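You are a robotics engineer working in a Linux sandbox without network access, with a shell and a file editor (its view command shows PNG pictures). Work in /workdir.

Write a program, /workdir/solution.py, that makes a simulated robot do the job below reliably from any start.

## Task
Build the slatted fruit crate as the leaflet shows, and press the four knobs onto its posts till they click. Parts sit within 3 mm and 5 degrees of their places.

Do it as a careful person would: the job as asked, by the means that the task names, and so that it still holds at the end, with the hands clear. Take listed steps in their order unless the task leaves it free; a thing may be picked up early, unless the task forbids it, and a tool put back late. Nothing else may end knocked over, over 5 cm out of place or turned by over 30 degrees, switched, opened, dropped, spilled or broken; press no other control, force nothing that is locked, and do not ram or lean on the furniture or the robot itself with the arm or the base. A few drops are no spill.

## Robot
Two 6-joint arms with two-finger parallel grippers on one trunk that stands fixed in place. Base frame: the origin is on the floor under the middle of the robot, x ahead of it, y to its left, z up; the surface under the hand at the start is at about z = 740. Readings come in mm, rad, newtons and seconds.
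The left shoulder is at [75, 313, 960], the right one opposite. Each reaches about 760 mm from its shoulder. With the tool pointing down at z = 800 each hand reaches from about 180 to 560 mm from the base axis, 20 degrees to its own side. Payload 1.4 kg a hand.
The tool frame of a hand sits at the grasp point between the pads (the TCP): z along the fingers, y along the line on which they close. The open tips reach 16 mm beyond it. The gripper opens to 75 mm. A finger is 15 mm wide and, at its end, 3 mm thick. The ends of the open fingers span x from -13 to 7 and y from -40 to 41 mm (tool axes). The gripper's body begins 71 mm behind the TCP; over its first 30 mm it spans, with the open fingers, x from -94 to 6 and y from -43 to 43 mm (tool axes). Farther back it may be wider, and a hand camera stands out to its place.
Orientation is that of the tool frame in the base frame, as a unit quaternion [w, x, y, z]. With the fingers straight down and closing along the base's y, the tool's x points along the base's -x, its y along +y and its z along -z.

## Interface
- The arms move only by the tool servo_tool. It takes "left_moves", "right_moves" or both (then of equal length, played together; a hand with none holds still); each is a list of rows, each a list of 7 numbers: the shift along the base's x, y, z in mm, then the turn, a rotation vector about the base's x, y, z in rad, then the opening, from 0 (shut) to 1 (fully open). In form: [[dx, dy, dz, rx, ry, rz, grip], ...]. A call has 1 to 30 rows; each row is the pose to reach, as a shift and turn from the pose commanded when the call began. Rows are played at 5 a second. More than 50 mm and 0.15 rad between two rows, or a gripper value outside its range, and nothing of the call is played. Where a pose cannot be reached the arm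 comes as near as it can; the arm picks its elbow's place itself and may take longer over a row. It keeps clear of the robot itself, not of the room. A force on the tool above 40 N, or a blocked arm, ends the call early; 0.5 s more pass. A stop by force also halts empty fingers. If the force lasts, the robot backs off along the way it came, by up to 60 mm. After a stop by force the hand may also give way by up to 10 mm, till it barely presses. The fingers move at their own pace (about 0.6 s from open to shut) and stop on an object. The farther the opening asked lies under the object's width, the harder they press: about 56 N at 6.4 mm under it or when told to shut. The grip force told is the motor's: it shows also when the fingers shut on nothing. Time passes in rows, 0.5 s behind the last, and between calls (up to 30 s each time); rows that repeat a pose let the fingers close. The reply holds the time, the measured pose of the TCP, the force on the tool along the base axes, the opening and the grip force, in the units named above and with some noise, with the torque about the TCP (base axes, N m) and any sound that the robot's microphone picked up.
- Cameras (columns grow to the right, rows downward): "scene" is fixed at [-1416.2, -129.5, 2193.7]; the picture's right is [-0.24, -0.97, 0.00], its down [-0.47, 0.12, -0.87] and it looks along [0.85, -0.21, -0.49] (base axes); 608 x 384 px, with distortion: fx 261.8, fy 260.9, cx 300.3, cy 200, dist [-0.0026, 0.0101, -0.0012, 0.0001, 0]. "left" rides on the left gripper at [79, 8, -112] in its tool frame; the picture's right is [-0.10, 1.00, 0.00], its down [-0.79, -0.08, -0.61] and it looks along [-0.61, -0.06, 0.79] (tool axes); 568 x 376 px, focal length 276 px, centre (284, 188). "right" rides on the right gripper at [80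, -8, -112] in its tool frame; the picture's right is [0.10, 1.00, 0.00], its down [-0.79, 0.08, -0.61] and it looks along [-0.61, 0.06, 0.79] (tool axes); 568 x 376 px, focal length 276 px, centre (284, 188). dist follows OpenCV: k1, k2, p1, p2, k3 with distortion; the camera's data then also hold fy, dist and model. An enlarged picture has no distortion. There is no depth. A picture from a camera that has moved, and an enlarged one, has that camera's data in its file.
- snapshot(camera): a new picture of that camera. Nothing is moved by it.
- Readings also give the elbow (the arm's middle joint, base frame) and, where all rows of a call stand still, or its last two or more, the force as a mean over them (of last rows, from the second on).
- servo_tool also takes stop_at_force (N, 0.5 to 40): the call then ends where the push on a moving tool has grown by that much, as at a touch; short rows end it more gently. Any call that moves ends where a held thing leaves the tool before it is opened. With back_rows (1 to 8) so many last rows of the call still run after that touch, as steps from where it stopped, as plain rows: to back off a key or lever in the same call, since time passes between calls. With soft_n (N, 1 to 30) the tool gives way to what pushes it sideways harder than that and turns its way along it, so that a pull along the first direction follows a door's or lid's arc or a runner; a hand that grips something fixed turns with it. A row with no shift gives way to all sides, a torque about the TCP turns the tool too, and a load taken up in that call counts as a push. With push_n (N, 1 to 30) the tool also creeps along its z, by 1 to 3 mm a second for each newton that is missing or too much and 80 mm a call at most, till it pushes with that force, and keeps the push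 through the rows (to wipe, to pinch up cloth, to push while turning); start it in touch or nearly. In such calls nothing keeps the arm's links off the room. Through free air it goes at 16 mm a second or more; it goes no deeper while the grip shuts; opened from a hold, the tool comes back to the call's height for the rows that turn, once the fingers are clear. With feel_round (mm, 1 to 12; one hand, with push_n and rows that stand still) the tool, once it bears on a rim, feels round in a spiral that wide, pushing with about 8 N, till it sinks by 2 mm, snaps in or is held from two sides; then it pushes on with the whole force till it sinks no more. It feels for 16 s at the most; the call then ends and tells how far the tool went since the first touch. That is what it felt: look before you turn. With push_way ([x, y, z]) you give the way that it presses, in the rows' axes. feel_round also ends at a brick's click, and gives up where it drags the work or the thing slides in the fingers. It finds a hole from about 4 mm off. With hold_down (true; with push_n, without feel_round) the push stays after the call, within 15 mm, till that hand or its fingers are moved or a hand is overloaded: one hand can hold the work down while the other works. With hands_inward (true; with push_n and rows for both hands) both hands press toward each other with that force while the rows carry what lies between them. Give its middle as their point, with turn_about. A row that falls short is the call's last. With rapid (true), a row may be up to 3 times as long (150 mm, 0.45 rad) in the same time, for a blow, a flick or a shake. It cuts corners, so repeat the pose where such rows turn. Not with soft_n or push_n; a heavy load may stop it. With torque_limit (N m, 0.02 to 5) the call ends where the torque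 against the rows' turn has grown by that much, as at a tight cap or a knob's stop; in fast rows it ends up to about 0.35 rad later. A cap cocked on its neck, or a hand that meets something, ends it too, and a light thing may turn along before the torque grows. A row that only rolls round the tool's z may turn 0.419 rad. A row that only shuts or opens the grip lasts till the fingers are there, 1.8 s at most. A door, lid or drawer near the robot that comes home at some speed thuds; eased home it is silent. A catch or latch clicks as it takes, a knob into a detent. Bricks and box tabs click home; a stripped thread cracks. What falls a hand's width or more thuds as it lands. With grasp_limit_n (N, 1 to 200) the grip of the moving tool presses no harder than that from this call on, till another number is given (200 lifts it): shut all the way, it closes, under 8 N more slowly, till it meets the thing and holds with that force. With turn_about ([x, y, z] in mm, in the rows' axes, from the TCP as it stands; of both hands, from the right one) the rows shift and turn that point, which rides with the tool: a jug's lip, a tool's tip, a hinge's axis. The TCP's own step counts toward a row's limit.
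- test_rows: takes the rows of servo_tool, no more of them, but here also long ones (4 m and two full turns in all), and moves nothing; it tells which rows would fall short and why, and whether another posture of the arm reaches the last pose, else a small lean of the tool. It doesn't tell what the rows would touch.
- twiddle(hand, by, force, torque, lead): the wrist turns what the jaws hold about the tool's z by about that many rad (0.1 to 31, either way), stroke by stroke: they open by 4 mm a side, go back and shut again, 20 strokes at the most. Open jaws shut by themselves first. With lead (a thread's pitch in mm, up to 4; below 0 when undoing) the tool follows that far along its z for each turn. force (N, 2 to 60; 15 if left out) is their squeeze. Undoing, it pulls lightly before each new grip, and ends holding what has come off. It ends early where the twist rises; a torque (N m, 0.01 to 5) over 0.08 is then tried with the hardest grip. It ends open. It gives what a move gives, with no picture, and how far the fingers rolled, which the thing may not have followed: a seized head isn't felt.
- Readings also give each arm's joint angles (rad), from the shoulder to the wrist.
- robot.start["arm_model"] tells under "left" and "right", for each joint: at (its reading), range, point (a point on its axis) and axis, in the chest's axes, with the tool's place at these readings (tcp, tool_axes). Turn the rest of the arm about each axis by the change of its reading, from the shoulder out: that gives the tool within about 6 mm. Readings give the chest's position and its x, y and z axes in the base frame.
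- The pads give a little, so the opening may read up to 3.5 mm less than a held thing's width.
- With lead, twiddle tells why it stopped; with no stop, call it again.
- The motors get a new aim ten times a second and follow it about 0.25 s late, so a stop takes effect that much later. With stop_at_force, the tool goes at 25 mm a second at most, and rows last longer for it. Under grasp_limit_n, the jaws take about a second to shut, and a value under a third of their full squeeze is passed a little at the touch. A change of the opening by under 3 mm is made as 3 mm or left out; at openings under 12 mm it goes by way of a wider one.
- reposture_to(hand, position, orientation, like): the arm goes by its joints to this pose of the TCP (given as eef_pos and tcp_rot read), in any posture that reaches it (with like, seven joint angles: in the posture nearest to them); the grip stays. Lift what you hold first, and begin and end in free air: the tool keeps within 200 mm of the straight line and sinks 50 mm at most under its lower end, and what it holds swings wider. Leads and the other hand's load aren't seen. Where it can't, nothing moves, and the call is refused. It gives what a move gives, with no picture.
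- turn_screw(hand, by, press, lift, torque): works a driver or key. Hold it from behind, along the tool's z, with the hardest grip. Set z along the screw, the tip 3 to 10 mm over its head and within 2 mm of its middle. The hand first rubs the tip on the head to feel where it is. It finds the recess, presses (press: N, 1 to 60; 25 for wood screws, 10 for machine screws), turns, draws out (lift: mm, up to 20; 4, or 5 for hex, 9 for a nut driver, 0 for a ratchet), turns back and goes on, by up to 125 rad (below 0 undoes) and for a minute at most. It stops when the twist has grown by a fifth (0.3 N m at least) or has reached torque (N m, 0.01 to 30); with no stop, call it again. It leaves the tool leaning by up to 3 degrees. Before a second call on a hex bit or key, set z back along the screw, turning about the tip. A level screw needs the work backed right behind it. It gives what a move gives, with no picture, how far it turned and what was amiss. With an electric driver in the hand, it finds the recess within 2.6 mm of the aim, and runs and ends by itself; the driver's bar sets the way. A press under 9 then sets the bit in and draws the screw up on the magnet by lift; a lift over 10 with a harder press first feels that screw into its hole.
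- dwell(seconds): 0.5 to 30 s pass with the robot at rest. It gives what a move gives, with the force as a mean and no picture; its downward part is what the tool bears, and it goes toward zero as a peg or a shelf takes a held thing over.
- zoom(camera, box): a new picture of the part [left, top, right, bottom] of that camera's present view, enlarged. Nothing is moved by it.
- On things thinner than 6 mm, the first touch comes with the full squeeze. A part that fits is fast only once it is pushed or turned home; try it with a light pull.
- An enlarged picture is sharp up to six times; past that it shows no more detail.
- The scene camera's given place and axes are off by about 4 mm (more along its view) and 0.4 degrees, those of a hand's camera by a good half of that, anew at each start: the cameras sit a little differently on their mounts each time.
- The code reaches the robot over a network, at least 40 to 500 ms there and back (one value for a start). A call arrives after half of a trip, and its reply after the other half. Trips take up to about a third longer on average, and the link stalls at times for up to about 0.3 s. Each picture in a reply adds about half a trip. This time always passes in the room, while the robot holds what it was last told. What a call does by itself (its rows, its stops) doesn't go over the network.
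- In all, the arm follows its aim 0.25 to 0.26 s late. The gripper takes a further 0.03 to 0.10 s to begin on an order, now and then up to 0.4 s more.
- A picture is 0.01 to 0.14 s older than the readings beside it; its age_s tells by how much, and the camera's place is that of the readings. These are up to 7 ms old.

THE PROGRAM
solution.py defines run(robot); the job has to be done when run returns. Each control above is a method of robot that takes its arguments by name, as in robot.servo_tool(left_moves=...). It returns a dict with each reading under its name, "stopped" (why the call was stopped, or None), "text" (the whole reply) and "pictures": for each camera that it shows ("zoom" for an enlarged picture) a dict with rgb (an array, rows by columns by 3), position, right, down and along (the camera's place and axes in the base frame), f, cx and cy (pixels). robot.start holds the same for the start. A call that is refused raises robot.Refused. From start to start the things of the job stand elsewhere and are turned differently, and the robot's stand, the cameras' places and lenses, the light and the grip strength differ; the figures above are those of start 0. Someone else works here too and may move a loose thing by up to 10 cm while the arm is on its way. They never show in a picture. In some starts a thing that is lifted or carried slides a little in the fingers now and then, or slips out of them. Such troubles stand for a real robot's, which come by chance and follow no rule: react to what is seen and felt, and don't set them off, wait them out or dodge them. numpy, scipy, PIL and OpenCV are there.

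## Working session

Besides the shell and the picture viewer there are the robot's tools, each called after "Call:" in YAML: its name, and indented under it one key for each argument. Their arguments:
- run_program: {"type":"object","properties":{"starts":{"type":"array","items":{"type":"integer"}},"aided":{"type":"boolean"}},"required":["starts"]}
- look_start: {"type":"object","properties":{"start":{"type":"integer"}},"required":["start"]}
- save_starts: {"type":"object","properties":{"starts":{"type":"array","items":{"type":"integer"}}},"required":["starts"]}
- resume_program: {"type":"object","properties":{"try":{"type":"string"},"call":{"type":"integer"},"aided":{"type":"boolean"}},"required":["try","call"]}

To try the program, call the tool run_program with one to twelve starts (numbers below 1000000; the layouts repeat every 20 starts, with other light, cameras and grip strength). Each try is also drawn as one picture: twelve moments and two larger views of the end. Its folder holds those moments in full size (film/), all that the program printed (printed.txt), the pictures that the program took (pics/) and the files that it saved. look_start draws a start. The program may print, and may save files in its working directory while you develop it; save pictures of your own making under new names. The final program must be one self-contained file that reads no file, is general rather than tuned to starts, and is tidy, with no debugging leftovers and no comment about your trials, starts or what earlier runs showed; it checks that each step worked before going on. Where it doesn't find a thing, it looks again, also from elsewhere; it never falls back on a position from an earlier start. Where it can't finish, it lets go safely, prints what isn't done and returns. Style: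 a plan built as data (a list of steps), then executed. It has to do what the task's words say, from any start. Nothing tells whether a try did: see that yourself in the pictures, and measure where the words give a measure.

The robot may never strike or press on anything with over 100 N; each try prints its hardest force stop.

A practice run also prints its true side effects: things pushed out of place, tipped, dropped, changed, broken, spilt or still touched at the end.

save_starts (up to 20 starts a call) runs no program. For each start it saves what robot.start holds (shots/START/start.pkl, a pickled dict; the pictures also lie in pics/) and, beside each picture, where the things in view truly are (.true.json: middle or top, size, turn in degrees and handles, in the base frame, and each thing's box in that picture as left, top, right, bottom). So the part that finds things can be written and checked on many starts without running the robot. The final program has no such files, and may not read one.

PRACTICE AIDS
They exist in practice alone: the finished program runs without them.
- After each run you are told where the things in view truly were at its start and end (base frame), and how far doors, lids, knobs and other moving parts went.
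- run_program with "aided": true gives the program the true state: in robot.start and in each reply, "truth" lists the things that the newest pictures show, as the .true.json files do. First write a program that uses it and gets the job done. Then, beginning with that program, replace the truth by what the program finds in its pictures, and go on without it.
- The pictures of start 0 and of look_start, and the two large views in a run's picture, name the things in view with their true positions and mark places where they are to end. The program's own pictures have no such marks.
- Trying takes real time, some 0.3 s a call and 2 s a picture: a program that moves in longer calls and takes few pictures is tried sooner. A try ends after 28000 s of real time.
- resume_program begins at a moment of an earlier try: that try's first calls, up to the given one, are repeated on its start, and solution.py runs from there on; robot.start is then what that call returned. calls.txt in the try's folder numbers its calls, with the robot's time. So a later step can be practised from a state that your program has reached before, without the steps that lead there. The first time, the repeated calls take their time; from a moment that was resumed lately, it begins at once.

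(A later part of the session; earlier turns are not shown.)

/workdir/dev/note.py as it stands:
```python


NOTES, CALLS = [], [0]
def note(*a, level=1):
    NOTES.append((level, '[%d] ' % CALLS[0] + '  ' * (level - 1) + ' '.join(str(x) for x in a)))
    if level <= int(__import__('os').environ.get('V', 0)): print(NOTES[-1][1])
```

Call:
run_program:
  starts: [200,202,203,204,205,206,208,209,211,212,213,214]

```text
start 200: the program ran to its end; ended at 813 s after 570 calls; force stops 0; side effects: none; picture: runs/015_start200/film.png
truly, at the start (base frame, mm): crate floor middle [594.0, 69.0, 809.0], turned -109.0 degrees; short plain slat middle [376.0, 378.0, 749.0], turned -95.0 degrees; short plain slat middle [555.0, 287.0, 749.0], turned 0.0 degrees; long plain slat middle [513.0, -297.0, 749.0], turned -1.0 degrees; long plain slat middle [488.0, -127.0, 749.0], turned 0.0 degrees; short plain slat middle [529.0, 340.0, 749.0], turned 3.0 degrees; short plain slat middle [559.0, 396.0, 749.0], turned 0.0 degrees; long red slat middle [481.0, -169.0, 749.0], turned 0.0 degrees; long red slat middle [509.0, -346.0, 749.0], turned 2.0 degrees; short plain slat middle [566.0, 480.0, 749.0], turned -1.0 degrees; short plain slat middle [565.0, 593.0, 749.0], turned 140.0 degrees; long green slat middle [417.0, -430.0, 749.0], turned -162.0 degrees; long green slat middle [486.0, -238.0, 749.0], turned 5.0 degrees; corner knob middle [360.0, 1.0, 752.0], turned 163.0 degrees; corner knob middle [313.0, 275.0, 752.0], turned -84.0 degrees; corner knob middle [430.0, 95.0, 752.0], turned 60.0 degrees
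truly, at the end (base frame, mm): crate floor middle [396.0, 83.0, 809.0], turned -108.0 degrees; short plain slat middle [431.0, 192.0, 801.0], turned 162.0 degrees; short plain slat middle [430.0, 193.0, 765.0], turned -18.0 degrees; long plain slat middle [471.0, 58.0, 783.0], turned 72.0 degrees; long plain slat middle [320.0, 108.0, 783.0], turned 72.0 degrees; short plain slat middle [360.0, -26.0, 765.0], turned -18.0 degrees; short plain slat middle [360.0, -26.0, 801.0], turned -18.0 degrees; long red slat middle [472.0, 58.0, 819.0], turned 72.0 degrees; long red slat middle [320.0, 108.0, 819.0], turned 72.0 degrees; short plain slat middle [430.0, 192.0, 837.0], turned -18.0 degrees; short plain slat middle [361.0, -26.0, 837.0], turned 162.0 degrees; long green slat middle [320.0, 107.0, 855.0], turned -108.0 degrees; long green slat middle [472.0, 58.0, 855.0], turned 72.0 degrees; corner knob middle [507.0, 168.0, 877.0], turned -122.0 degrees; corner knob middle [284.0, -2.0, 877.0], turned -178.0 degrees; corner knob middle [355.0, 217.0, 877.0], turned 50.0 degrees
The crate is built.
calls 570 cpu 136 sim 813

start 202: the program ran to its end; ended at 969 s after 564 calls; force stops 0; side effects: none; picture: runs/015_start202/film.png
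truly, at the start (base frame, mm): crate floor middle [471.0, -201.0, 809.0], turned -174.0 degrees; short plain slat middle [439.0, -42.0, 749.0], turned 173.0 degrees; short plain slat middle [505.0, 59.0, 749.0], turned -24.0 degrees; long plain slat middle [435.0, -500.0, 749.0], turned 1.0 degrees; long plain slat middle [477.0, -334.0, 749.0], turned 1.0 degrees; short plain slat middle [513.0, 140.0, 749.0], turned -2.0 degrees; short plain slat middle [511.0, 199.0, 749.0], turned -1.0 degrees; long red slat middle [397.0, -393.0, 749.0], turned -177.0 degrees; long red slat middle [481.0, -547.0, 749.0], turned -1.0 degrees; short plain slat middle [486.0, 248.0, 749.0], turned 3.0 degrees; short plain slat middle [386.0, 385.0, 749.0], turned 128.0 degrees; long green slat middle [456.0, -639.0, 749.0], turned 176.0 degrees; long green slat middle [477.0, -452.0, 749.0], turned -3.0 degrees; corner knob middle [354.0, 160.0, 752.0], turned -4.0 degrees; corner knob middle [363.0, 70.0, 752.0], turned 107.0 degrees; corner knob middle [311.0, -5.0, 752.0], turned 132.0 degrees
truly, at the end (base frame, mm): crate floor middle [424.0, -112.0, 809.0], turned -135.0 degrees; short plain slat middle [505.0, -31.0, 801.0], turned -45.0 degrees; short plain slat middle [344.0, -194.0, 837.0], turned -44.0 degrees; long plain slat middle [368.0, -56.0, 783.0], turned 45.0 degrees; long plain slat middle [482.0, -168.0, 783.0], turned 46.0 degrees; short plain slat middle [505.0, -30.0, 765.0], turned -45.0 degrees; short plain slat middle [344.0, -193.0, 765.0], turned -45.0 degrees; long red slat middle [481.0, -168.0, 819.0], turned -134.0 degrees; long red slat middle [367.0, -57.0, 819.0], turned 45.0 degrees; short plain slat middle [344.0, -193.0, 801.0],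 turned -45.0 degrees; short plain slat middle [505.0, -31.0, 837.0], turned 135.0 degrees; long green slat middle [368.0, -57.0, 855.0], turned -135.0 degrees; long green slat middle [482.0, -168.0, 855.0], turned 45.0 degrees; corner knob middle [287.0, -138.0, 877.0], turned -41.0 degrees; corner knob middle [401.0, -250.0, 877.0], turned 65.0 degrees; corner knob middle [562.0, -87.0, 877.0], turned 106.0 degrees
[31] FAIL bring the floor within reach: the short plain slat is no longer where it was
The crate is built.
calls 564 cpu 131 sim 969

start 203: the program ran to its end; ended at 448 s after 290 calls; force stops 0; side effects: none; picture: runs/015_start203/film.png
truly, at the start (base frame, mm): crate floor middle [437.0, -171.0, 809.0], turned 10.0 degrees; short plain slat middle [329.0, 8.0, 749.0], turned -13.0 degrees; short plain slat middle [410.0, 71.0, 749.0], turned 0.0 degrees; long plain slat middle [494.0, -500.0, 749.0], turned -180.0 degrees; long plain slat middle [498.0, -339.0, 749.0], turned 10.0 degrees; short plain slat middle [333.0, 136.0, 749.0], turned -4.0 degrees; short plain slat middle [338.0, 198.0, 749.0], turned -1.0 degrees; long red slat middle [210.0, -293.0, 749.0], turned -99.0 degrees; long red slat middle [352.0, -562.0, 749.0], turned -10.0 degrees; short plain slat middle [435.0, 252.0, 749.0], turned -1.0 degrees; short plain slat middle [286.0, 363.0, 749.0], turned -27.0 degrees; long green slat middle [334.0, -680.0, 749.0], turned -9.0 degrees; long green slat middle [495.0, -431.0, 749.0], turned -170.0 degrees; corner knob middle [251.0, -110.0, 752.0], turned 97.0 degrees; corner knob middle [278.0, 73.0, 752.0], turned 3.0 degrees; corner knob middle [490.0, 401.0, 752.0], turned 83.0 degrees
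truly, at the end (base frame, mm): crate floor middle [424.0, -155.0, 809.0], turned -9.0 degrees; short plain slat middle [537.0, -173.0, 765.0], turned 81.0 degrees; short plain slat middle [537.0, -174.0, 801.0], turned 81.0 degrees; long plain slat middle [437.0, -77.0, 783.0], turned 171.0 degrees; long plain slat middle [411.0, -234.0, 783.0], turned -9.0 degrees; short plain slat middle [333.0, 136.0, 749.0], turned -4.0 degrees; short plain slat middle [310.0, -136.0, 765.0], turned -99.0 degrees; long red slat middle [210.0, -293.0, 749.0], turned -99.0 degrees; long red slat middle [411.0, -234.0, 819.0], turned -9.0 degrees; short plain slat middle [311.0, -136.0, 801.0], turned -99.0 degrees; short plain slat middle [286.0, 363.0, 749.0], turned -27.0 degrees; long green slat middle [334.0, -680.0, 749.0], turned -9.0 degrees; long green slat middle [495.0, -431.0, 749.0], turned -170.0 degrees; corner knob middle [251.0, -110.0, 752.0], turned 97.0 degrees; corner knob middle [278.0, 73.0, 752.0], turned 3.0 degrees; corner knob middle [490.0, 401.0, 752.0], turned 83.0 degrees
[273] FAIL two long red slats: no part for this step can be brought within reach
[275] FAIL two long red slats: no part for this step can be brought within reach
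[277] FAIL two long red slats: no part for this step can be brought within reach
[279] FAIL two long red slats: no part for this step can be brought within reach
[281] FAIL two long red slats: no part for this step can be brought within reach
[283] FAIL two long red slats: no part for this step can be brought within reach
[285] FAIL two long red slats: no part for this step can be brought within reach
[287] FAIL two long red slats: no part for this step can be brought within reach
Not done: two long red slats; last two short slats; two long green slats; four knobs; take the hands away
calls 290 cpu 112 sim 448

start 204: the program ran to its end; ended at 829 s after 447 calls; force stops 0; side effects: none; picture: runs/015_start204/film.png
truly, at the start (base frame, mm): crate floor middle [530.0, 2.0, 809.0], turned -92.0 degrees; short plain slat middle [530.0, 181.0, 749.0], turned -2.0 degrees; short plain slat middle [552.0, 239.0, 749.0], turned 2.0 degrees; long plain slat middle [625.0, -285.0, 749.0], turned 0.0 degrees; long plain slat middle [602.0, -163.0, 749.0], turned 180.0 degrees; short plain slat middle [555.0, 288.0, 749.0], turned 0.0 degrees; short plain slat middle [566.0, 349.0, 749.0], turned -4.0 degrees; long red slat middle [500.0, -229.0, 749.0], turned 6.0 degrees; long red slat middle [462.0, -353.0, 749.0], turned -13.0 degrees; short plain slat middle [549.0, 411.0, 749.0], turned -5.0 degrees; short plain slat middle [422.0, 546.0, 749.0], turned 20.0 degrees; long green slat middle [578.0, -429.0, 749.0], turned -2.0 degrees; long green slat middle [469.0, -515.0, 749.0], turned -180.0 degrees; corner knob middle [409.0, 309.0, 752.0], turned 157.0 degrees; corner knob middle [408.0, 405.0, 752.0], turned -129.0 degrees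; corner knob middle [349.0, 16.0, 752.0], turned 179.0 degrees
truly, at the end (base frame, mm): crate floor middle [413.0, 47.0, 809.0], turned -89.0 degrees; short plain slat middle [414.0, -68.0, 801.0], turned 0.0 degrees; short plain slat middle [336.0, 355.0, 752.0], turned 79.0 degrees; long plain slat middle [493.0, 48.0, 783.0], turned 91.0 degrees; long plain slat middle [334.0, 46.0, 783.0], turned -89.0 degrees; short plain slat middle [414.0, -68.0, 765.0], turned 0.0 degrees; short plain slat middle [412.0, 163.0, 765.0], turned 1.0 degrees; long red slat middle [492.0, 47.0, 819.0], turned 91.0 degrees; long red slat middle [333.0, 46.0, 819.0], turned 91.0 degrees; short plain slat middle [412.0, 162.0, 801.0], turned 1.0 degrees; short plain slat middle [411.0, 161.0, 837.0], turned 1.0 degrees; long green slat middle [578.0, -429.0, 749.0], turned -2.0 degrees; long green slat middle [469.0, -515.0, 749.0], turned -180.0 degrees; corner knob middle [409.0, 309.0, 752.0], turned 157.0 degrees; corner knob middle [408.0, 405.0, 752.0], turned -129.0 degrees; corner knob middle [364.0, 252.0, 752.0], turned -171.0 degrees
[141] FAIL first two short slats: the short plain slat has not gone all the way down
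[147] FAIL first two short slats: something lies too near the short plain slat
[161] FAIL first two short slats: the place for the short plain slat is no longer free
[297] lost at [352. 379. 907.]
[297] FAIL second two short slats: the short plain slat slipped out of the fingers
[356] lost at [ 502. -232.  778.]
[356] FAIL two long red slats: the long red slat slipped out of the fingers
[430] FAIL last two short slats: no part for this step can be brought within reach
[432] FAIL last two short slats: no part for this step can be brought within reach
[434] FAIL last two short slats: no part for this step can be brought within reach
[436] FAIL last two short slats: no part for this step can be brought within reach
[438] FAIL last two short slats: no part for this step can be brought within reach
[440] FAIL last two short slats: no part for this step can be brought within reach
[442] FAIL last two short slats: no part for this step can be brought within reach
[444] FAIL last two short slats: no part for this step can be brought within reach
Not done: last two short slats; two long green slats; four knobs; take the hands away
calls 447 cpu 126 sim 829

start 205: the program ran to its end; ended at 339 s after 55 calls; force stops 0; side effects: none; picture: runs/015_start205/film.png
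truly, at the start (base frame, mm): crate floor middle [603.0, -78.0, 809.0], turned -7.0 degrees; short plain slat middle [396.0, -81.0, 749.0], turned -65.0 degrees; short plain slat middle [476.0, 128.0, 749.0], turned 5.0 degrees; long plain slat middle [514.0, -440.0, 749.0], turned -3.0 degrees; long plain slat middle [588.0, -269.0, 749.0], turned -10.0 degrees; short plain slat middle [604.0, 469.0, 749.0], turned -8.0 degrees; short plain slat middle [558.0, 287.0, 749.0], turned 176.0 degrees; long red slat middle [628.0, -635.0, 749.0], turned 14.0 degrees; long red slat middle [534.0, -495.0, 749.0], turned 1.0 degrees; short plain slat middle [586.0, 212.0, 749.0], turned -10.0 degrees; short plain slat middle [439.0, 355.0, 749.0], turned -179.0 degrees; long green slat middle [507.0, -552.0, 749.0], turned -2.0 degrees; long green slat middle [501.0, -344.0, 749.0], turned -4.0 degrees; corner knob middle [366.0, -266.0, 752.0], turned -161.0 degrees; corner knob middle [684.0, 81.0, 752.0], turned -107.0 degrees; corner knob middle [422.0, 42.0, 752.0], turned -143.0 degrees
truly, at the end (base frame, mm): crate floor middle [603.0, -78.0, 809.0], turned -7.0 degrees; short plain slat middle [396.0, -81.0, 749.0], turned -65.0 degrees; short plain slat middle [476.0, 128.0, 749.0], turned 5.0 degrees; long plain slat middle [514.0, -440.0, 749.0], turned -3.0 degrees; long plain slat middle [588.0, -269.0, 749.0], turned -10.0 degrees; short plain slat middle [604.0, 469.0, 749.0], turned -8.0 degrees; short plain slat middle [558.0, 287.0, 749.0], turned 176.0 degrees; long red slat middle [628.0, -635.0, 749.0], turned 14.0 degrees; long red slat middle [534.0, -495.0, 749.0], turned 1.0 degrees; short plain slat middle [586.0, 212.0, 749.0], turned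 -10.0 degrees; short plain slat middle [439.0, 355.0, 749.0], turned -179.0 degrees; long green slat middle [507.0, -552.0, 749.0], turned -2.0 degrees; long green slat middle [501.0, -344.0, 749.0], turned -4.0 degrees; corner knob middle [366.0, -266.0, 752.0], turned -161.0 degrees; corner knob middle [684.0, 81.0, 752.0], turned -107.0 degrees; corner knob middle [422.0, 42.0, 752.0], turned -143.0 degrees
[38] FAIL bring the floor within reach: there is no room to work on the crate
[40] FAIL bring the floor within reach: there is no room to work on the crate
[42] FAIL bring the floor within reach: there is no room to work on the crate
[44] FAIL bring the floor within reach: there is no room to work on the crate
[46] FAIL bring the floor within reach: there is no room to work on the crate
[48] FAIL bring the floor within reach: there is no room to work on the crate
[50] FAIL bring the floor within reach: there is no room to work on the crate
[52] FAIL bring the floor within reach: there is no room to work on the crate
Not done: bring the floor within reach; first two short slats; two long plain slats; second two short slats; two long red slats; last two short slats; two long green slats; four knobs; take the hands away
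calls 55 cpu 257 sim 339

start 206: the program ran to its end; ended at 1340 s after 610 calls; force stops 0; side effects: none; picture: runs/015_start206/film.png
truly, at the start (base frame, mm): crate floor middle [560.0, 10.0, 809.0], turned -81.0 degrees; short plain slat middle [574.0, 188.0, 749.0], turned 3.0 degrees; short plain slat middle [541.0, 240.0, 749.0], turned 3.0 degrees; long plain slat middle [533.0, -346.0, 749.0], turned 1.0 degrees; long plain slat middle [494.0, -192.0, 749.0], turned -1.0 degrees; short plain slat middle [523.0, 301.0, 749.0], turned -1.0 degrees; short plain slat middle [555.0, 342.0, 749.0], turned 0.0 degrees; long red slat middle [520.0, -234.0, 749.0], turned 0.0 degrees; long red slat middle [516.0, -412.0, 749.0], turned 0.0 degrees; short plain slat middle [626.0, 394.0, 749.0], turned 4.0 degrees; short plain slat middle [586.0, 524.0, 749.0], turned 51.0 degrees; long green slat middle [506.0, -502.0, 749.0], turned -11.0 degrees; long green slat middle [550.0, -284.0, 749.0], turned 1.0 degrees; corner knob middle [343.0, 83.0, 752.0], turned -28.0 degrees; corner knob middle [364.0, -12.0, 752.0], turned 97.0 degrees; corner knob middle [377.0, 356.0, 752.0], turned -175.0 degrees
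truly, at the end (base frame, mm): crate floor middle [560.0, 10.0, 809.0], turned -81.0 degrees; short plain slat middle [574.0, 188.0, 749.0], turned 3.0 degrees; short plain slat middle [541.0, 240.0, 749.0], turned 3.0 degrees; long plain slat middle [533.0, -346.0, 749.0], turned 1.0 degrees; long plain slat middle [494.0, -192.0, 749.0], turned -1.0 degrees; short plain slat middle [523.0, 301.0, 749.0], turned -1.0 degrees; short plain slat middle [555.0, 342.0, 749.0], turned 0.0 degrees; long red slat middle [520.0, -234.0, 749.0], turned 0.0 degrees; long red slat middle [516.0, -412.0, 749.0], turned 0.0 degrees; short plain slat middle [626.0, 394.0, 749.0], turned 4.0 degrees; short plain slat middle [586.0, 524.0, 749.0], turned 51.0 degrees; long green slat middle [506.0, -502.0, 749.0], turned -11.0 degrees; long green slat middle [550.0, -284.0, 749.0], turned 1.0 degrees; corner knob middle [343.0, 83.0, 752.0], turned -28.0 degrees; corner knob middle [364.0, -12.0, 752.0], turned 97.0 degrees; corner knob middle [377.0, 356.0, 752.0], turned -175.0 degrees
[75] FAIL find the parts: not found: long plain slat
[151] FAIL find the parts: not found: long plain slat
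[227] FAIL find the parts: not found: long plain slat
[303] FAIL find the parts: not found: long plain slat
[379] FAIL find the parts: not found: long plain slat
[455] FAIL find the parts: not found: long plain slat
[531] FAIL find the parts: not found: long plain slat
[607] FAIL find the parts: not found: long plain slat
Not done: find the parts; bring the floor within reach; first two short slats; two long plain slats; second two short slats; two long red slats; last two short slats; two long green slats; four knobs; take the hands away
calls 610 cpu 191 sim 1340

start 208: the program ran to its end; ended at 713 s after 538 calls; force stops 0; side effects: none; picture: runs/015_start208/film.png
truly, at the start (base frame, mm): crate floor middle [556.0, 114.0, 809.0], turned 110.0 degrees; short plain slat middle [347.0, 221.0, 749.0], turned -91.0 degrees; short plain slat middle [496.0, 325.0, 749.0], turned -7.0 degrees; long plain slat middle [464.0, -245.0, 749.0], turned 1.0 degrees; long plain slat middle [457.0, -69.0, 749.0], turned 0.0 degrees; short plain slat middle [495.0, 390.0, 749.0], turned 2.0 degrees; short plain slat middle [505.0, 442.0, 749.0], turned 0.0 degrees; long red slat middle [435.0, -140.0, 749.0], turned -3.0 degrees; long red slat middle [453.0, -332.0, 749.0], turned -7.0 degrees; short plain slat middle [515.0, 507.0, 749.0], turned -12.0 degrees; short plain slat middle [500.0, 634.0, 749.0], turned 147.0 degrees; long green slat middle [459.0, -447.0, 749.0], turned 164.0 degrees; long green slat middle [470.0, -188.0, 749.0], turned 0.0 degrees; corner knob middle [322.0, -21.0, 752.0], turned -144.0 degrees; corner knob middle [368.0, 33.0, 752.0], turned 138.0 degrees; corner knob middle [314.0, 88.0, 752.0], turned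 13.0 degrees
truly, at the end (base frame, mm): crate floor middle [426.0, 139.0, 809.0], turned 63.0 degrees; short plain slat middle [374.0, 36.0, 801.0], turned 153.0 degrees; short plain slat middle [478.0, 241.0, 765.0], turned -27.0 degrees; long plain slat middle [354.0, 175.0, 783.0], turned 64.0 degrees; long plain slat middle [498.0, 103.0, 783.0], turned 63.0 degrees; short plain slat middle [375.0, 37.0, 765.0], turned -26.0 degrees; short plain slat middle [477.0, 241.0, 801.0], turned -27.0 degrees; long red slat middle [497.0, 102.0, 819.0], turned 64.0 degrees; long red slat middle [354.0, 174.0, 819.0], turned 63.0 degrees; short plain slat middle [477.0, 241.0, 837.0], turned -26.0 degrees; short plain slat middle [374.0, 36.0, 837.0], turned 154.0 degrees; long green slat middle [355.0, 174.0, 855.0], turned -117.0 degrees; long green slat middle [497.0, 102.0, 855.0], turned 63.0 degrees; corner knob middle [549.0, 206.0, 877.0], turned -127.0 degrees; corner knob middle [303.0, 72.0, 877.0], turned 159.0 degrees; corner knob middle [446.0, 0.0, 877.0], turned -104.0 degrees
The crate is built.
calls 538 cpu 105 sim 713

start 209: the program ran to its end; ended at 901 s after 574 calls; force stops 0; side effects: none; picture: runs/015_start209/film.png
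truly, at the start (base frame, mm): crate floor middle [543.0, -109.0, 809.0], turned -99.0 degrees; short plain slat middle [390.0, -93.0, 749.0], turned 81.0 degrees; short plain slat middle [564.0, 110.0, 749.0], turned -24.0 degrees; long plain slat middle [530.0, -428.0, 749.0], turned 180.0 degrees; long plain slat middle [520.0, -280.0, 749.0], turned 0.0 degrees; short plain slat middle [553.0, 194.0, 749.0], turned 4.0 degrees; short plain slat middle [577.0, 248.0, 749.0], turned 1.0 degrees; long red slat middle [494.0, -334.0, 749.0], turned -4.0 degrees; long red slat middle [670.0, -524.0, 749.0], turned -6.0 degrees; short plain slat middle [580.0, 298.0, 749.0], turned 5.0 degrees; short plain slat middle [555.0, 350.0, 749.0], turned 0.0 degrees; long green slat middle [629.0, -616.0, 749.0], turned -179.0 degrees; long green slat middle [520.0, -388.0, 749.0], turned 0.0 degrees; corner knob middle [415.0, 385.0, 752.0], turned 26.0 degrees; corner knob middle [399.0, 104.0, 752.0], turned -147.0 degrees; corner knob middle [593.0, 412.0, 752.0], turned -109.0 degrees
truly, at the end (base frame, mm): crate floor middle [472.0, -68.0, 809.0], turned -128.0 degrees; short plain slat middle [544.0, 22.0, 837.0], turned 141.0 degrees; short plain slat middle [543.0, 22.0, 765.0], turned -38.0 degrees; long plain slat middle [410.0, -18.0, 783.0], turned -128.0 degrees; long plain slat middle [534.0, -117.0, 783.0], turned 51.0 degrees; short plain slat middle [401.0, -157.0, 765.0], turned -38.0 degrees; short plain slat middle [543.0, 22.0, 801.0], turned -39.0 degrees; long red slat middle [534.0, -117.0, 819.0], turned 52.0 degrees; long red slat middle [409.0, -18.0, 819.0], turned 52.0 degrees; short plain slat middle [401.0, -157.0, 801.0], turned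 -38.0 degrees; short plain slat middle [400.0, -158.0, 837.0], turned -38.0 degrees; long green slat middle [534.0, -117.0, 855.0], turned -129.0 degrees; long green slat middle [409.0, -19.0, 855.0], turned 52.0 degrees; corner knob middle [481.0, 72.0, 877.0], turned -16.0 degrees; corner knob middle [606.0, -27.0, 877.0], turned -171.0 degrees; corner knob middle [338.0, -108.0, 877.0], turned -176.0 degrees
[272] lost at [ 476. -349.  779.]
[272] FAIL two long red slats: the long red slat slipped out of the fingers
The crate is built.
calls 574 cpu 134 sim 901

start 211: the program ran to its end; ended at 876 s after 573 calls; force stops 0; side effects: none; picture: runs/015_start211/film.png
truly, at the start (base frame, mm): crate floor middle [640.0, -109.0, 809.0], turned 1.0 degrees; short plain slat middle [482.0, 147.0, 749.0], turned -81.0 degrees; short plain slat middle [596.0, 139.0, 749.0], turned -87.0 degrees; long plain slat middle [470.0, -392.0, 749.0], turned 0.0 degrees; long plain slat middle [470.0, -230.0, 749.0], turned 0.0 degrees; short plain slat middle [385.0, -52.0, 749.0], turned -86.0 degrees; short plain slat middle [308.0, 182.0, 749.0], turned 94.0 degrees; long red slat middle [487.0, -280.0, 749.0], turned 1.0 degrees; long red slat middle [406.0, -449.0, 749.0], turned 173.0 degrees; short plain slat middle [523.0, 487.0, 749.0], turned -8.0 degrees; short plain slat middle [487.0, 378.0, 749.0], turned 0.0 degrees; long green slat middle [547.0, -545.0, 749.0], turned 17.0 degrees; long green slat middle [446.0, -325.0, 749.0], turned -1.0 degrees; corner knob middle [411.0, 204.0, 752.0], turned 163.0 degrees; corner knob middle [292.0, 424.0, 752.0], turned -37.0 degrees; corner knob middle [452.0, 289.0, 752.0], turned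 35.0 degrees
truly, at the end (base frame, mm): crate floor middle [376.0, 15.0, 809.0], turned -85.0 degrees; short plain slat middle [387.0, -99.0, 765.0], turned 5.0 degrees; short plain slat middle [365.0, 129.0, 837.0], turned 5.0 degrees; long plain slat middle [297.0, 8.0, 783.0], turned 95.0 degrees; long plain slat middle [456.0, 23.0, 783.0], turned 95.0 degrees; short plain slat middle [385.0, -100.0, 837.0], turned 5.0 degrees; short plain slat middle [366.0, 130.0, 765.0], turned -175.0 degrees; long red slat middle [456.0, 22.0, 819.0], turned 95.0 degrees; long red slat middle [296.0, 8.0, 819.0], turned -85.0 degrees; short plain slat middle [365.0, 129.0, 801.0], turned 5.0 degrees; short plain slat middle [386.0, -99.0, 801.0], turned 5.0 degrees; long green slat middle [297.0, 8.0, 855.0], turned 95.0 degrees; long green slat middle [455.0, 22.0, 855.0], turned 95.0 degrees; corner knob middle [286.0, 123.0, 877.0], turned 119.0 degrees; corner knob middle [446.0, 137.0, 877.0], turned -18.0 degrees; corner knob middle [466.0, -92.0, 877.0], turned -6.0 degrees
[216] FAIL second two short slats: the short plain slat is no longer where it was
The crate is built.
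calls 573 cpu 110 sim 876

start 212: the program crashed; ended at 38 s after 16 calls; force stops 0; side effects: none; picture: runs/015_start212/film.png
truly, at the start (base frame, mm): crate floor middle [578.0, 14.0, 809.0], turned 2.0 degrees; short plain slat middle [541.0, 157.0, 749.0], turned 8.0 degrees; short plain slat middle [581.0, 216.0, 749.0], turned -177.0 degrees; long plain slat middle [496.0, -334.0, 749.0], turned -1.0 degrees; long plain slat middle [605.0, -152.0, 749.0], turned 8.0 degrees; short plain slat middle [540.0, 281.0, 749.0], turned -11.0 degrees; short plain slat middle [541.0, 347.0, 749.0], turned -3.0 degrees; long red slat middle [575.0, -222.0, 749.0], turned 0.0 degrees; long red slat middle [555.0, -389.0, 749.0], turned 177.0 degrees; short plain slat middle [582.0, 397.0, 749.0], turned 3.0 degrees; short plain slat middle [571.0, 462.0, 749.0], turned -4.0 degrees; long green slat middle [589.0, -452.0, 749.0], turned 2.0 degrees; long green slat middle [551.0, -280.0, 749.0], turned -5.0 degrees; corner knob middle [356.0, 400.0, 752.0], turned -67.0 degrees; corner knob middle [351.0, 81.0, 752.0], turned 39.0 degrees; corner knob middle [390.0, 222.0, 752.0], turned 118.0 degrees
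truly, at the end (base frame, mm): crate floor middle [578.0, 14.0, 809.0], turned 2.0 degrees; short plain slat middle [541.0, 157.0, 749.0], turned 8.0 degrees; short plain slat middle [581.0, 216.0, 749.0], turned -177.0 degrees; long plain slat middle [496.0, -334.0, 749.0], turned -1.0 degrees; long plain slat middle [605.0, -152.0, 749.0], turned 8.0 degrees; short plain slat middle [540.0, 281.0, 749.0], turned -11.0 degrees; short plain slat middle [541.0, 347.0, 749.0], turned -3.0 degrees; long red slat middle [575.0, -222.0, 749.0], turned 0.0 degrees; long red slat middle [555.0, -389.0, 749.0], turned 177.0 degrees; short plain slat middle [582.0, 397.0, 749.0], turned 3.0 degrees; short plain slat middle [571.0, 462.0, 749.0], turned -4.0 degrees; long green slat middle [589.0, -452.0, 749.0], turned 2.0 degrees; long green slat middle [551.0, -280.0, 749.0], turned -5.0 degrees; corner knob middle [356.0, 400.0, 752.0], turned -67.0 degrees; corner knob middle [351.0, 81.0, 752.0], turned 39.0 degrees; corner knob middle [390.0, 222.0, 752.0], turned 118.0 degrees
calls 16 cpu 11 sim 0
Traceback (most recent call last):
  File "solution.py", line 1888, in run
    real_run(robot)
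    ~~~~~~~~^^^^^^^
  File "solution.py", line 1849, in run
    if not builder.carry_out(step):
           ~~~~~~~~~~~~~~~~~^^^^^^
  File "solution.py", line 1814, in carry_out
    step.action(self, step)
    ~~~~~~~~~~~^^^^^^^^^^^^
  File "solution.py", line 1502, in survey
    views += [self.view(arm, view) for view in VIEWS[:6]]
              ~~~~~~~~~^^^^^^^^^^^
  File "solution.py", line 1495, in view
    picture = self.look(arm)
  File "solution.py", line 1144, in look
    support.update(self.seek(arm, picture))
                   ~~~~~~~~~^^^^^^^^^^^^^^
  File "solution.py", line 1188, in seek
    support = self.fit_or_forget(arm, picture, missing[:len(poses)])
  File "solution.py", line 1162, in fit_or_forget
    support = self.world.fit(arm, picture)
  File "solution.py", line 1901, in _spy
    return _fit(W, arm, picture, *a, **k)
  File "solution.py", line 787, in fit
    for guess in self._guesses(arm, picture, blind):
                 ~~~~~~~~~~~~~^^^^^^^^^^^^^^^^^^^^^
  File "solution.py", line 738, in _guesses
    found = [self._search(across[some], edge_score)]
             ~~~~~~~~~~~~^^^^^^^^^^^^^^^^^^^^^^^^^^
  File "solution.py", line 702, in _search
    modes, sizes, mixes = np.linalg.svd(motion @ root, full_matrices=False)
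                          ~~~~~~~~~~~~~^^^^^^^^^^^^^^^^^^^^^^^^^^^^^^^^^^^^
numpy.linalg.LinAlgError: SVD did not converge

start 213: the program ran to its end; ended at 844 s after 612 calls; force stops 0; side effects: none; picture: runs/015_start213/film.png
truly, at the start (base frame, mm): crate floor middle [514.0, -181.0, 809.0], turned -1.0 degrees; short plain slat middle [550.0, -43.0, 749.0], turned -5.0 degrees; short plain slat middle [503.0, 32.0, 749.0], turned 172.0 degrees; long plain slat middle [545.0, -537.0, 749.0], turned 4.0 degrees; long plain slat middle [547.0, -332.0, 749.0], turned -8.0 degrees; short plain slat middle [533.0, 94.0, 749.0], turned 5.0 degrees; short plain slat middle [535.0, 172.0, 749.0], turned 8.0 degrees; long red slat middle [563.0, -412.0, 749.0], turned 3.0 degrees; long red slat middle [536.0, -599.0, 749.0], turned -3.0 degrees; short plain slat middle [349.0, 249.0, 749.0], turned 83.0 degrees; short plain slat middle [624.0, 266.0, 749.0], turned -177.0 degrees; long green slat middle [533.0, -714.0, 749.0], turned 9.0 degrees; long green slat middle [517.0, -472.0, 749.0], turned 4.0 degrees; corner knob middle [351.0, -2.0, 752.0], turned -145.0 degrees; corner knob middle [409.0, 307.0, 752.0], turned 96.0 degrees; corner knob middle [629.0, 323.0, 752.0], turned 53.0 degrees
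truly, at the end (base frame, mm): crate floor middle [436.0, -113.0, 809.0], turned 75.0 degrees; short plain slat middle [406.0, -224.0, 765.0], turned -15.0 degrees; short plain slat middle [406.0, -225.0, 801.0], turned 165.0 degrees; long plain slat middle [359.0, -93.0, 783.0], turned 75.0 degrees; long plain slat middle [513.0, -135.0, 783.0], turned 75.0 degrees; short plain slat middle [466.0, -2.0, 801.0], turned -15.0 degrees; short plain slat middle [467.0, -2.0, 765.0], turned -15.0 degrees; long red slat middle [513.0, -135.0, 819.0], turned 75.0 degrees; long red slat middle [359.0, -93.0, 819.0], turned 75.0 degrees; short plain slat middle [407.0, -224.0, 837.0], turned -15.0 degrees; short plain slat middle [467.0, -3.0, 837.0], turned 165.0 degrees; long green slat middle [359.0, -93.0, 855.0], turned 75.0 degrees; long green slat middle [513.0, -135.0, 855.0], turned 75.0 degrees; corner knob middle [483.0, -245.0, 877.0], turned 176.0 degrees; corner knob middle [329.0, -203.0, 877.0], turned 34.0 degrees; corner knob middle [389.0, 19.0, 877.0], turned 12.0 degrees
The crate is built.
calls 612 cpu 123 sim 844

start 214: the program ran to its end; ended at 1153 s after 667 calls; force stops 0; side effects: none; picture: runs/015_start214/film.png
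truly, at the start (base frame, mm): crate floor middle [563.0, -49.0, 809.0], turned -3.0 degrees; short plain slat middle [555.0, 80.0, 749.0], turned 0.0 degrees; short plain slat middle [555.0, 134.0, 749.0], turned 0.0 degrees; long plain slat middle [490.0, -391.0, 749.0], turned -6.0 degrees; long plain slat middle [521.0, -288.0, 749.0], turned 2.0 degrees; short plain slat middle [546.0, 178.0, 749.0], turned -1.0 degrees; short plain slat middle [477.0, 233.0, 749.0], turned 4.0 degrees; long red slat middle [520.0, -334.0, 749.0], turned 0.0 degrees; long red slat middle [465.0, -469.0, 749.0], turned 1.0 degrees; short plain slat middle [496.0, 296.0, 749.0], turned 177.0 degrees; short plain slat middle [601.0, 427.0, 749.0], turned 4.0 degrees; long green slat middle [479.0, -656.0, 749.0], turned 165.0 degrees; long green slat middle [473.0, -220.0, 749.0], turned -1.0 degrees; corner knob middle [357.0, -147.0, 752.0], turned -110.0 degrees; corner knob middle [406.0, 137.0, 752.0], turned -83.0 degrees; corner knob middle [388.0, -26.0, 752.0], turned 163.0 degrees
truly, at the end (base frame, mm): crate floor middle [487.0, 11.0, 809.0], turned 67.0 degrees; short plain slat middle [531.0, 117.0, 837.0], turned -23.0 degrees; short plain slat middle [531.0, 116.0, 801.0], turned -23.0 degrees; long plain slat middle [414.0, 41.0, 783.0], turned 67.0 degrees; long plain slat middle [561.0, -21.0, 783.0], turned 67.0 degrees; short plain slat middle [442.0, -95.0, 837.0], turned -23.0 degrees; short plain slat middle [531.0, 118.0, 765.0], turned -23.0 degrees; long red slat middle [561.0, -21.0, 819.0], turned 67.0 degrees; long red slat middle [413.0, 41.0, 819.0], turned 67.0 degrees; short plain slat middle [442.0, -94.0, 765.0], turned 157.0 degrees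; short plain slat middle [442.0, -94.0, 801.0], turned -23.0 degrees; long green slat middle [413.0, 41.0, 855.0], turned -113.0 degrees; long green slat middle [560.0, -20.0, 855.0], turned 67.0 degrees; corner knob middle [516.0, -126.0, 877.0], turned -164.0 degrees; corner knob middle [369.0, -64.0, 877.0], turned -151.0 degrees; corner knob middle [605.0, 86.0, 877.0], turned -173.0 degrees
[13] FAIL find the parts: the right camera does not show the fingertips
[509] lost at [ 425. -656.  847.]
[509] FAIL two long green slats: the long green slat slipped out of the fingers
The crate is built.
calls 667 cpu 159 sim 1153
```

```bash
cd /workdir; export OMP_NUM_THREADS=1 OPENBLAS_NUM_THREADS=1; cat dev/show.py dev/replay.py; for s in 205 206 212; do echo == $s; head -60 runs/015_start$s/notes.txt | cut -c1-170 | grep -v "look" | head -32; done
```

```text
"""usage: show.py run call... ; refits these pictures with the present src and draws them"""
exec(open('/workdir/dev/lib.py').read()); exec(open('/workdir/dev/note.py').read()); import os
ims=[]
for i in map(int,sys.argv[2:]):
    W,arm,pic,rgb=state(sys.argv[1],i); c=arm.camera(); W.trace=None; t=time.time(); sup=W.fit(arm,pic)
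    print(i,difference(arm.camera(),c)[:3],fmt(sup),'%.2fs'%(time.time()-t))
    im=draw_trace(rgb,W.trace,float(os.environ.get('S',1.2))); cv2.putText(im,str(i),(5,25),0,0.8,(255,255,255),2); ims.append(im)
tile(ims,'/workdir/dev/t.png',2 if len(ims)<7 else 3)
"""usage: replay.py rundir [calls to draw...]; replays a log through the present solution.py"""
import sys,pickle,cv2,numpy as np,os
sys.path.insert(0,'/workdir/dev'); from tile import tile
ns={'__name__':'sol'}; exec(compile(open('/workdir/solution.py').read(),'solution.py','exec'),ns)
class End(BaseException): pass
class Replay:
    Refused=RuntimeError
    def __init__(s,log): s.log=log; s.start=log[0][2]; s.i=0; s.rgb=None; s.stop=10**9
    def __getattr__(s,name):
        def call(**kw):
            s.i+=1
            if s.i>=min(len(s.log),s.stop) or s.log[s.i][0]!=name: print('replay ends at',s.i,name); raise End
            r=dict(s.log[s.i][2]); r['pictures']={n:dict(p,rgb=cv2.imdecode(p['rgb'],1)) for n,p in r['pictures'].items()}
            for p in r['pictures'].values(): s.rgb=p['rgb']
            return r
        return call
def draw_trace(rgb,trace,s=2):
    im=cv2.resize(np.ascontiguousarray(rgb[:,:,::-1]),None,fx=s,fy=s,interpolation=cv2.INTER_CUBIC)
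    if trace is None: return im
    e,px,res,q,good=trace
    for p,g,qq in zip(px,good,q):
        cv2.circle(im,(int(p[0]*s*4-2),int(p[1]*s*4-2)),4,(0,255,255) if g else (255,0,255) if qq>0.3 else (255,100,0),-1,cv2.LINE_AA,2)
    return im
rb=Replay(pickle.load(open(sys.argv[1]+'/log.pkl','rb'))); want=[int(a) for a in sys.argv[2:]]; ims=[]
if want: rb.stop=max(want)+1
fit=ns['World'].fit
def spy(self,*a,**k):
    self.trace=None; r=fit(self,*a,**k)
    if rb.i in want:
        im=draw_trace(rb.rgb,self.trace,float(os.environ.get('S',1.7))); cv2.putText(im,str(rb.i),(5,25),0,0.8,(255,255,255),2); ims.append(im)
    return r
ns['World'].fit=spy; ns['Recorder'].save=lambda s:None
try: ns['run'](rb)
except End: pass
if ims: tile(ims,'/workdir/dev/t.png',2 if len(ims)<7 else 3)
== 205
[3]   found crate [606. -81. 740.] 75.0 
[3] gone {crate: array([1276.35,    0.19])}
[3]   found long green slat [ 477. -340.  749.] 170.0 
[3]   found long plain slat [ 573. -303.  749.] 165.0 
[3]   found short plain slat [392. -97. 749.] 113.0 
[3]   found knob [355. 119. 752.] 33.0 
[3]   found knob [399. 322. 752.] 39.0 
[3]   found knob [ 345. -281.  752.] 105.0 
[3]   found knob [567.  90. 752.] 49.0 
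[3] gone {knob: array([101.04,   0.48]), knob: array([110.89,   0.67])}
[5]   found long green slat [ 470. -597.  749.] 173.0 
[5]   found long red slat [ 591. -690.  749.] 9.0 
[5]   found long red slat [ 502. -543.  749.] 177.0 
[5]   found knob [445.   5. 752.] 124.0 
[5]   found knob [578.  76. 752.] 116.0 
[5] gone {knob: array([104.16,   0.27])}
[7]   found crate [ 609. -147.  740.] -13.0 
[7]   found long plain slat [ 499. -488.  749.] 172.0 
[13] mount [ 2.17 -1.55 -2.76] [-4.19  0.77 -0.4   1.02  1.62 -3.49]
[16]   found knob [406. 101. 752.] 46.0 
[16] gone {knob: array([88.87,  0.64])}
[18]   found short plain slat [457. 338. 749.] 178.0 
[18]   found knob [400. 107. 752.] 117.0 
[18] gone {knob: array([96.25,  0.57])}
[20]   found short plain slat [573. 265. 749.] 174.0 
[20]   found short plain slat [598. 187. 749.] 169.0 
[20]   found knob [538. 465. 752.] 83.0 
[22] amiss {knob: array([113.45,   0.34])}
[22] gone {knob: array([110.71,   0.44])}
[22]   found knob [536. 457. 752.] 60.0 
[22] gone {knob: array([113.16,   0.47])}
[24]   found short plain slat [616. 448. 749.] 171.0 
== 206
[3]   found crate [539.  -3. 740.] 23.0 
[3] gone {crate: array([1828.33,    0.18])}
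[3]   found long green slat [ 557. -278.  749.] 4.0 
[3]   found long red slat [ 521. -231.  749.] 2.0 
[3]   found long plain slat [ 546. -341.  749.] 4.0 
[3]   found knob [330.  79. 752.] 162.0 
[3]   found knob [346. 348. 752.] 1.0 
[3]   found knob [355. -16. 752.] 114.0 
[3]   found knob [ 494. -114.  752.] 131.0 
[3] gone {knob: array([90.43,  0.61])}
[5]   found crate [555.  32. 740.] 25.0 
[5] gone {crate: array([1895.68,    0.17])}
[5]   found long red slat [ 522. -408.  749.] -0.0 
[5]   found knob [ 381. -190.  752.] 143.0 
[5] gone {knob: array([95.75,  0.45])}
[7]   found long green slat [ 515. -500.  749.] 168.0 
[7]   found short plain slat [ 534. -192.  749.] 6.0 
[9]   found knob [535. 458. 752.] 138.0 
[13] mount [ 1.44  0.43 -2.29] [ 0.08  0.8  -0.83 -0.42 -0.79  3.1 ]
[16]   found crate [562.   5. 740.] 96.0 
[16]   found short plain slat [553. 344. 749.] -0.0 
[16]   found short plain slat [542. 242. 749.] 1.0 
[16]   found short plain slat [525. 303. 749.] 180.0 
[20] amiss {knob: array([62.57,  0.38])}
[20]   found short plain slat [579. 191. 749.] 1.0 
[26] amiss {knob: array([96.45,  0.49])}
[26]   found short plain slat [625. 399. 749.] 4.0 
[26] mount [ 2.46  0.24 -3.26] [-0.92 -0.16  0.11 -0.48 -1.63 -0.9 ]
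[34] amiss {knob: array([92.84,  0.38])}
[34] gone {knob: array([92.95,  0.46])}
[34]   found knob [361. 493. 752.] 84.0 
== 212
[3]   found crate [584.  19. 740.] 21.0 
[3] gone {crate: array([1868.27,    0.11])}
[3]   found knob [356. 104. 752.] 122.0 
[3]   found knob [355. 465. 752.] 10.0 
[3]   found knob [424. 501. 752.] 27.0 
[3]   found knob [394. 266. 752.] 153.0 
[5]   found crate [ 507. -353.  740.] 93.0 
[5] gone {crate: array([2055.09,    0.07])}
[5]   found long green slat [ 553. -276.  749.] -4.0 
[5]   found long red slat [ 546. -388.  749.] 179.0 
[5]   found long plain slat [ 487. -334.  749.] -180.0 
[7]   found long red slat [ 563. -224.  749.] 0.0 
[9]   found long green slat [ 574. -450.  749.] -178.0 
[11]   found long plain slat [ 590. -149.  749.] 9.0 
[13] mount [1.8  0.27 0.57] [ 0.35 -0.03  0.35  2.54  0.32  1.59]
[16]   found crate [564. -11. 740.] 161.0 
[16]   found short plain slat [530. 346. 749.] 176.0 
[16]   found short plain slat [531. 281. 749.] 168.0 
```

```bash
cd /workdir && export OMP_NUM_THREADS=1 OPENBLAS_NUM_THREADS=1; S=1.15 python3 dev/show.py 015_start206 3 7 9 11; cp dev/t.png /tmp/t1.png; S=1.15 python3 dev/show.py 015_start205 3 5 7 9 20 24
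```

```text
3 [0. 0. 0.]  0.00s
7 [1.8  0.3  1.55] l100 l100 l99 l100 0.38s
9 [ 0.9   0.73 -0.33] l99 l100 l100 s29 k100 0.30s
11 [ 0.28  4.72 -2.23] l57 l100 l100 l93 l100 s75 0.44s
3 [0. 0. 0.]  0.00s
5 [ -1.88 -18.55   4.23] l96 l100 s100 k100 0.26s
7 [ 0.05 -8.13  0.97] l100 l98 l100 l67 l91 s100 k100 0.39s
9 [ 0.79  0.43 -1.84] c88 l97 l98 s95 0.34s
20 [ 0.47 -5.03 -0.56] s99 0.18s
24 [ 0.64 -3.65  0.61] s100 s98 s92 0.32s
```

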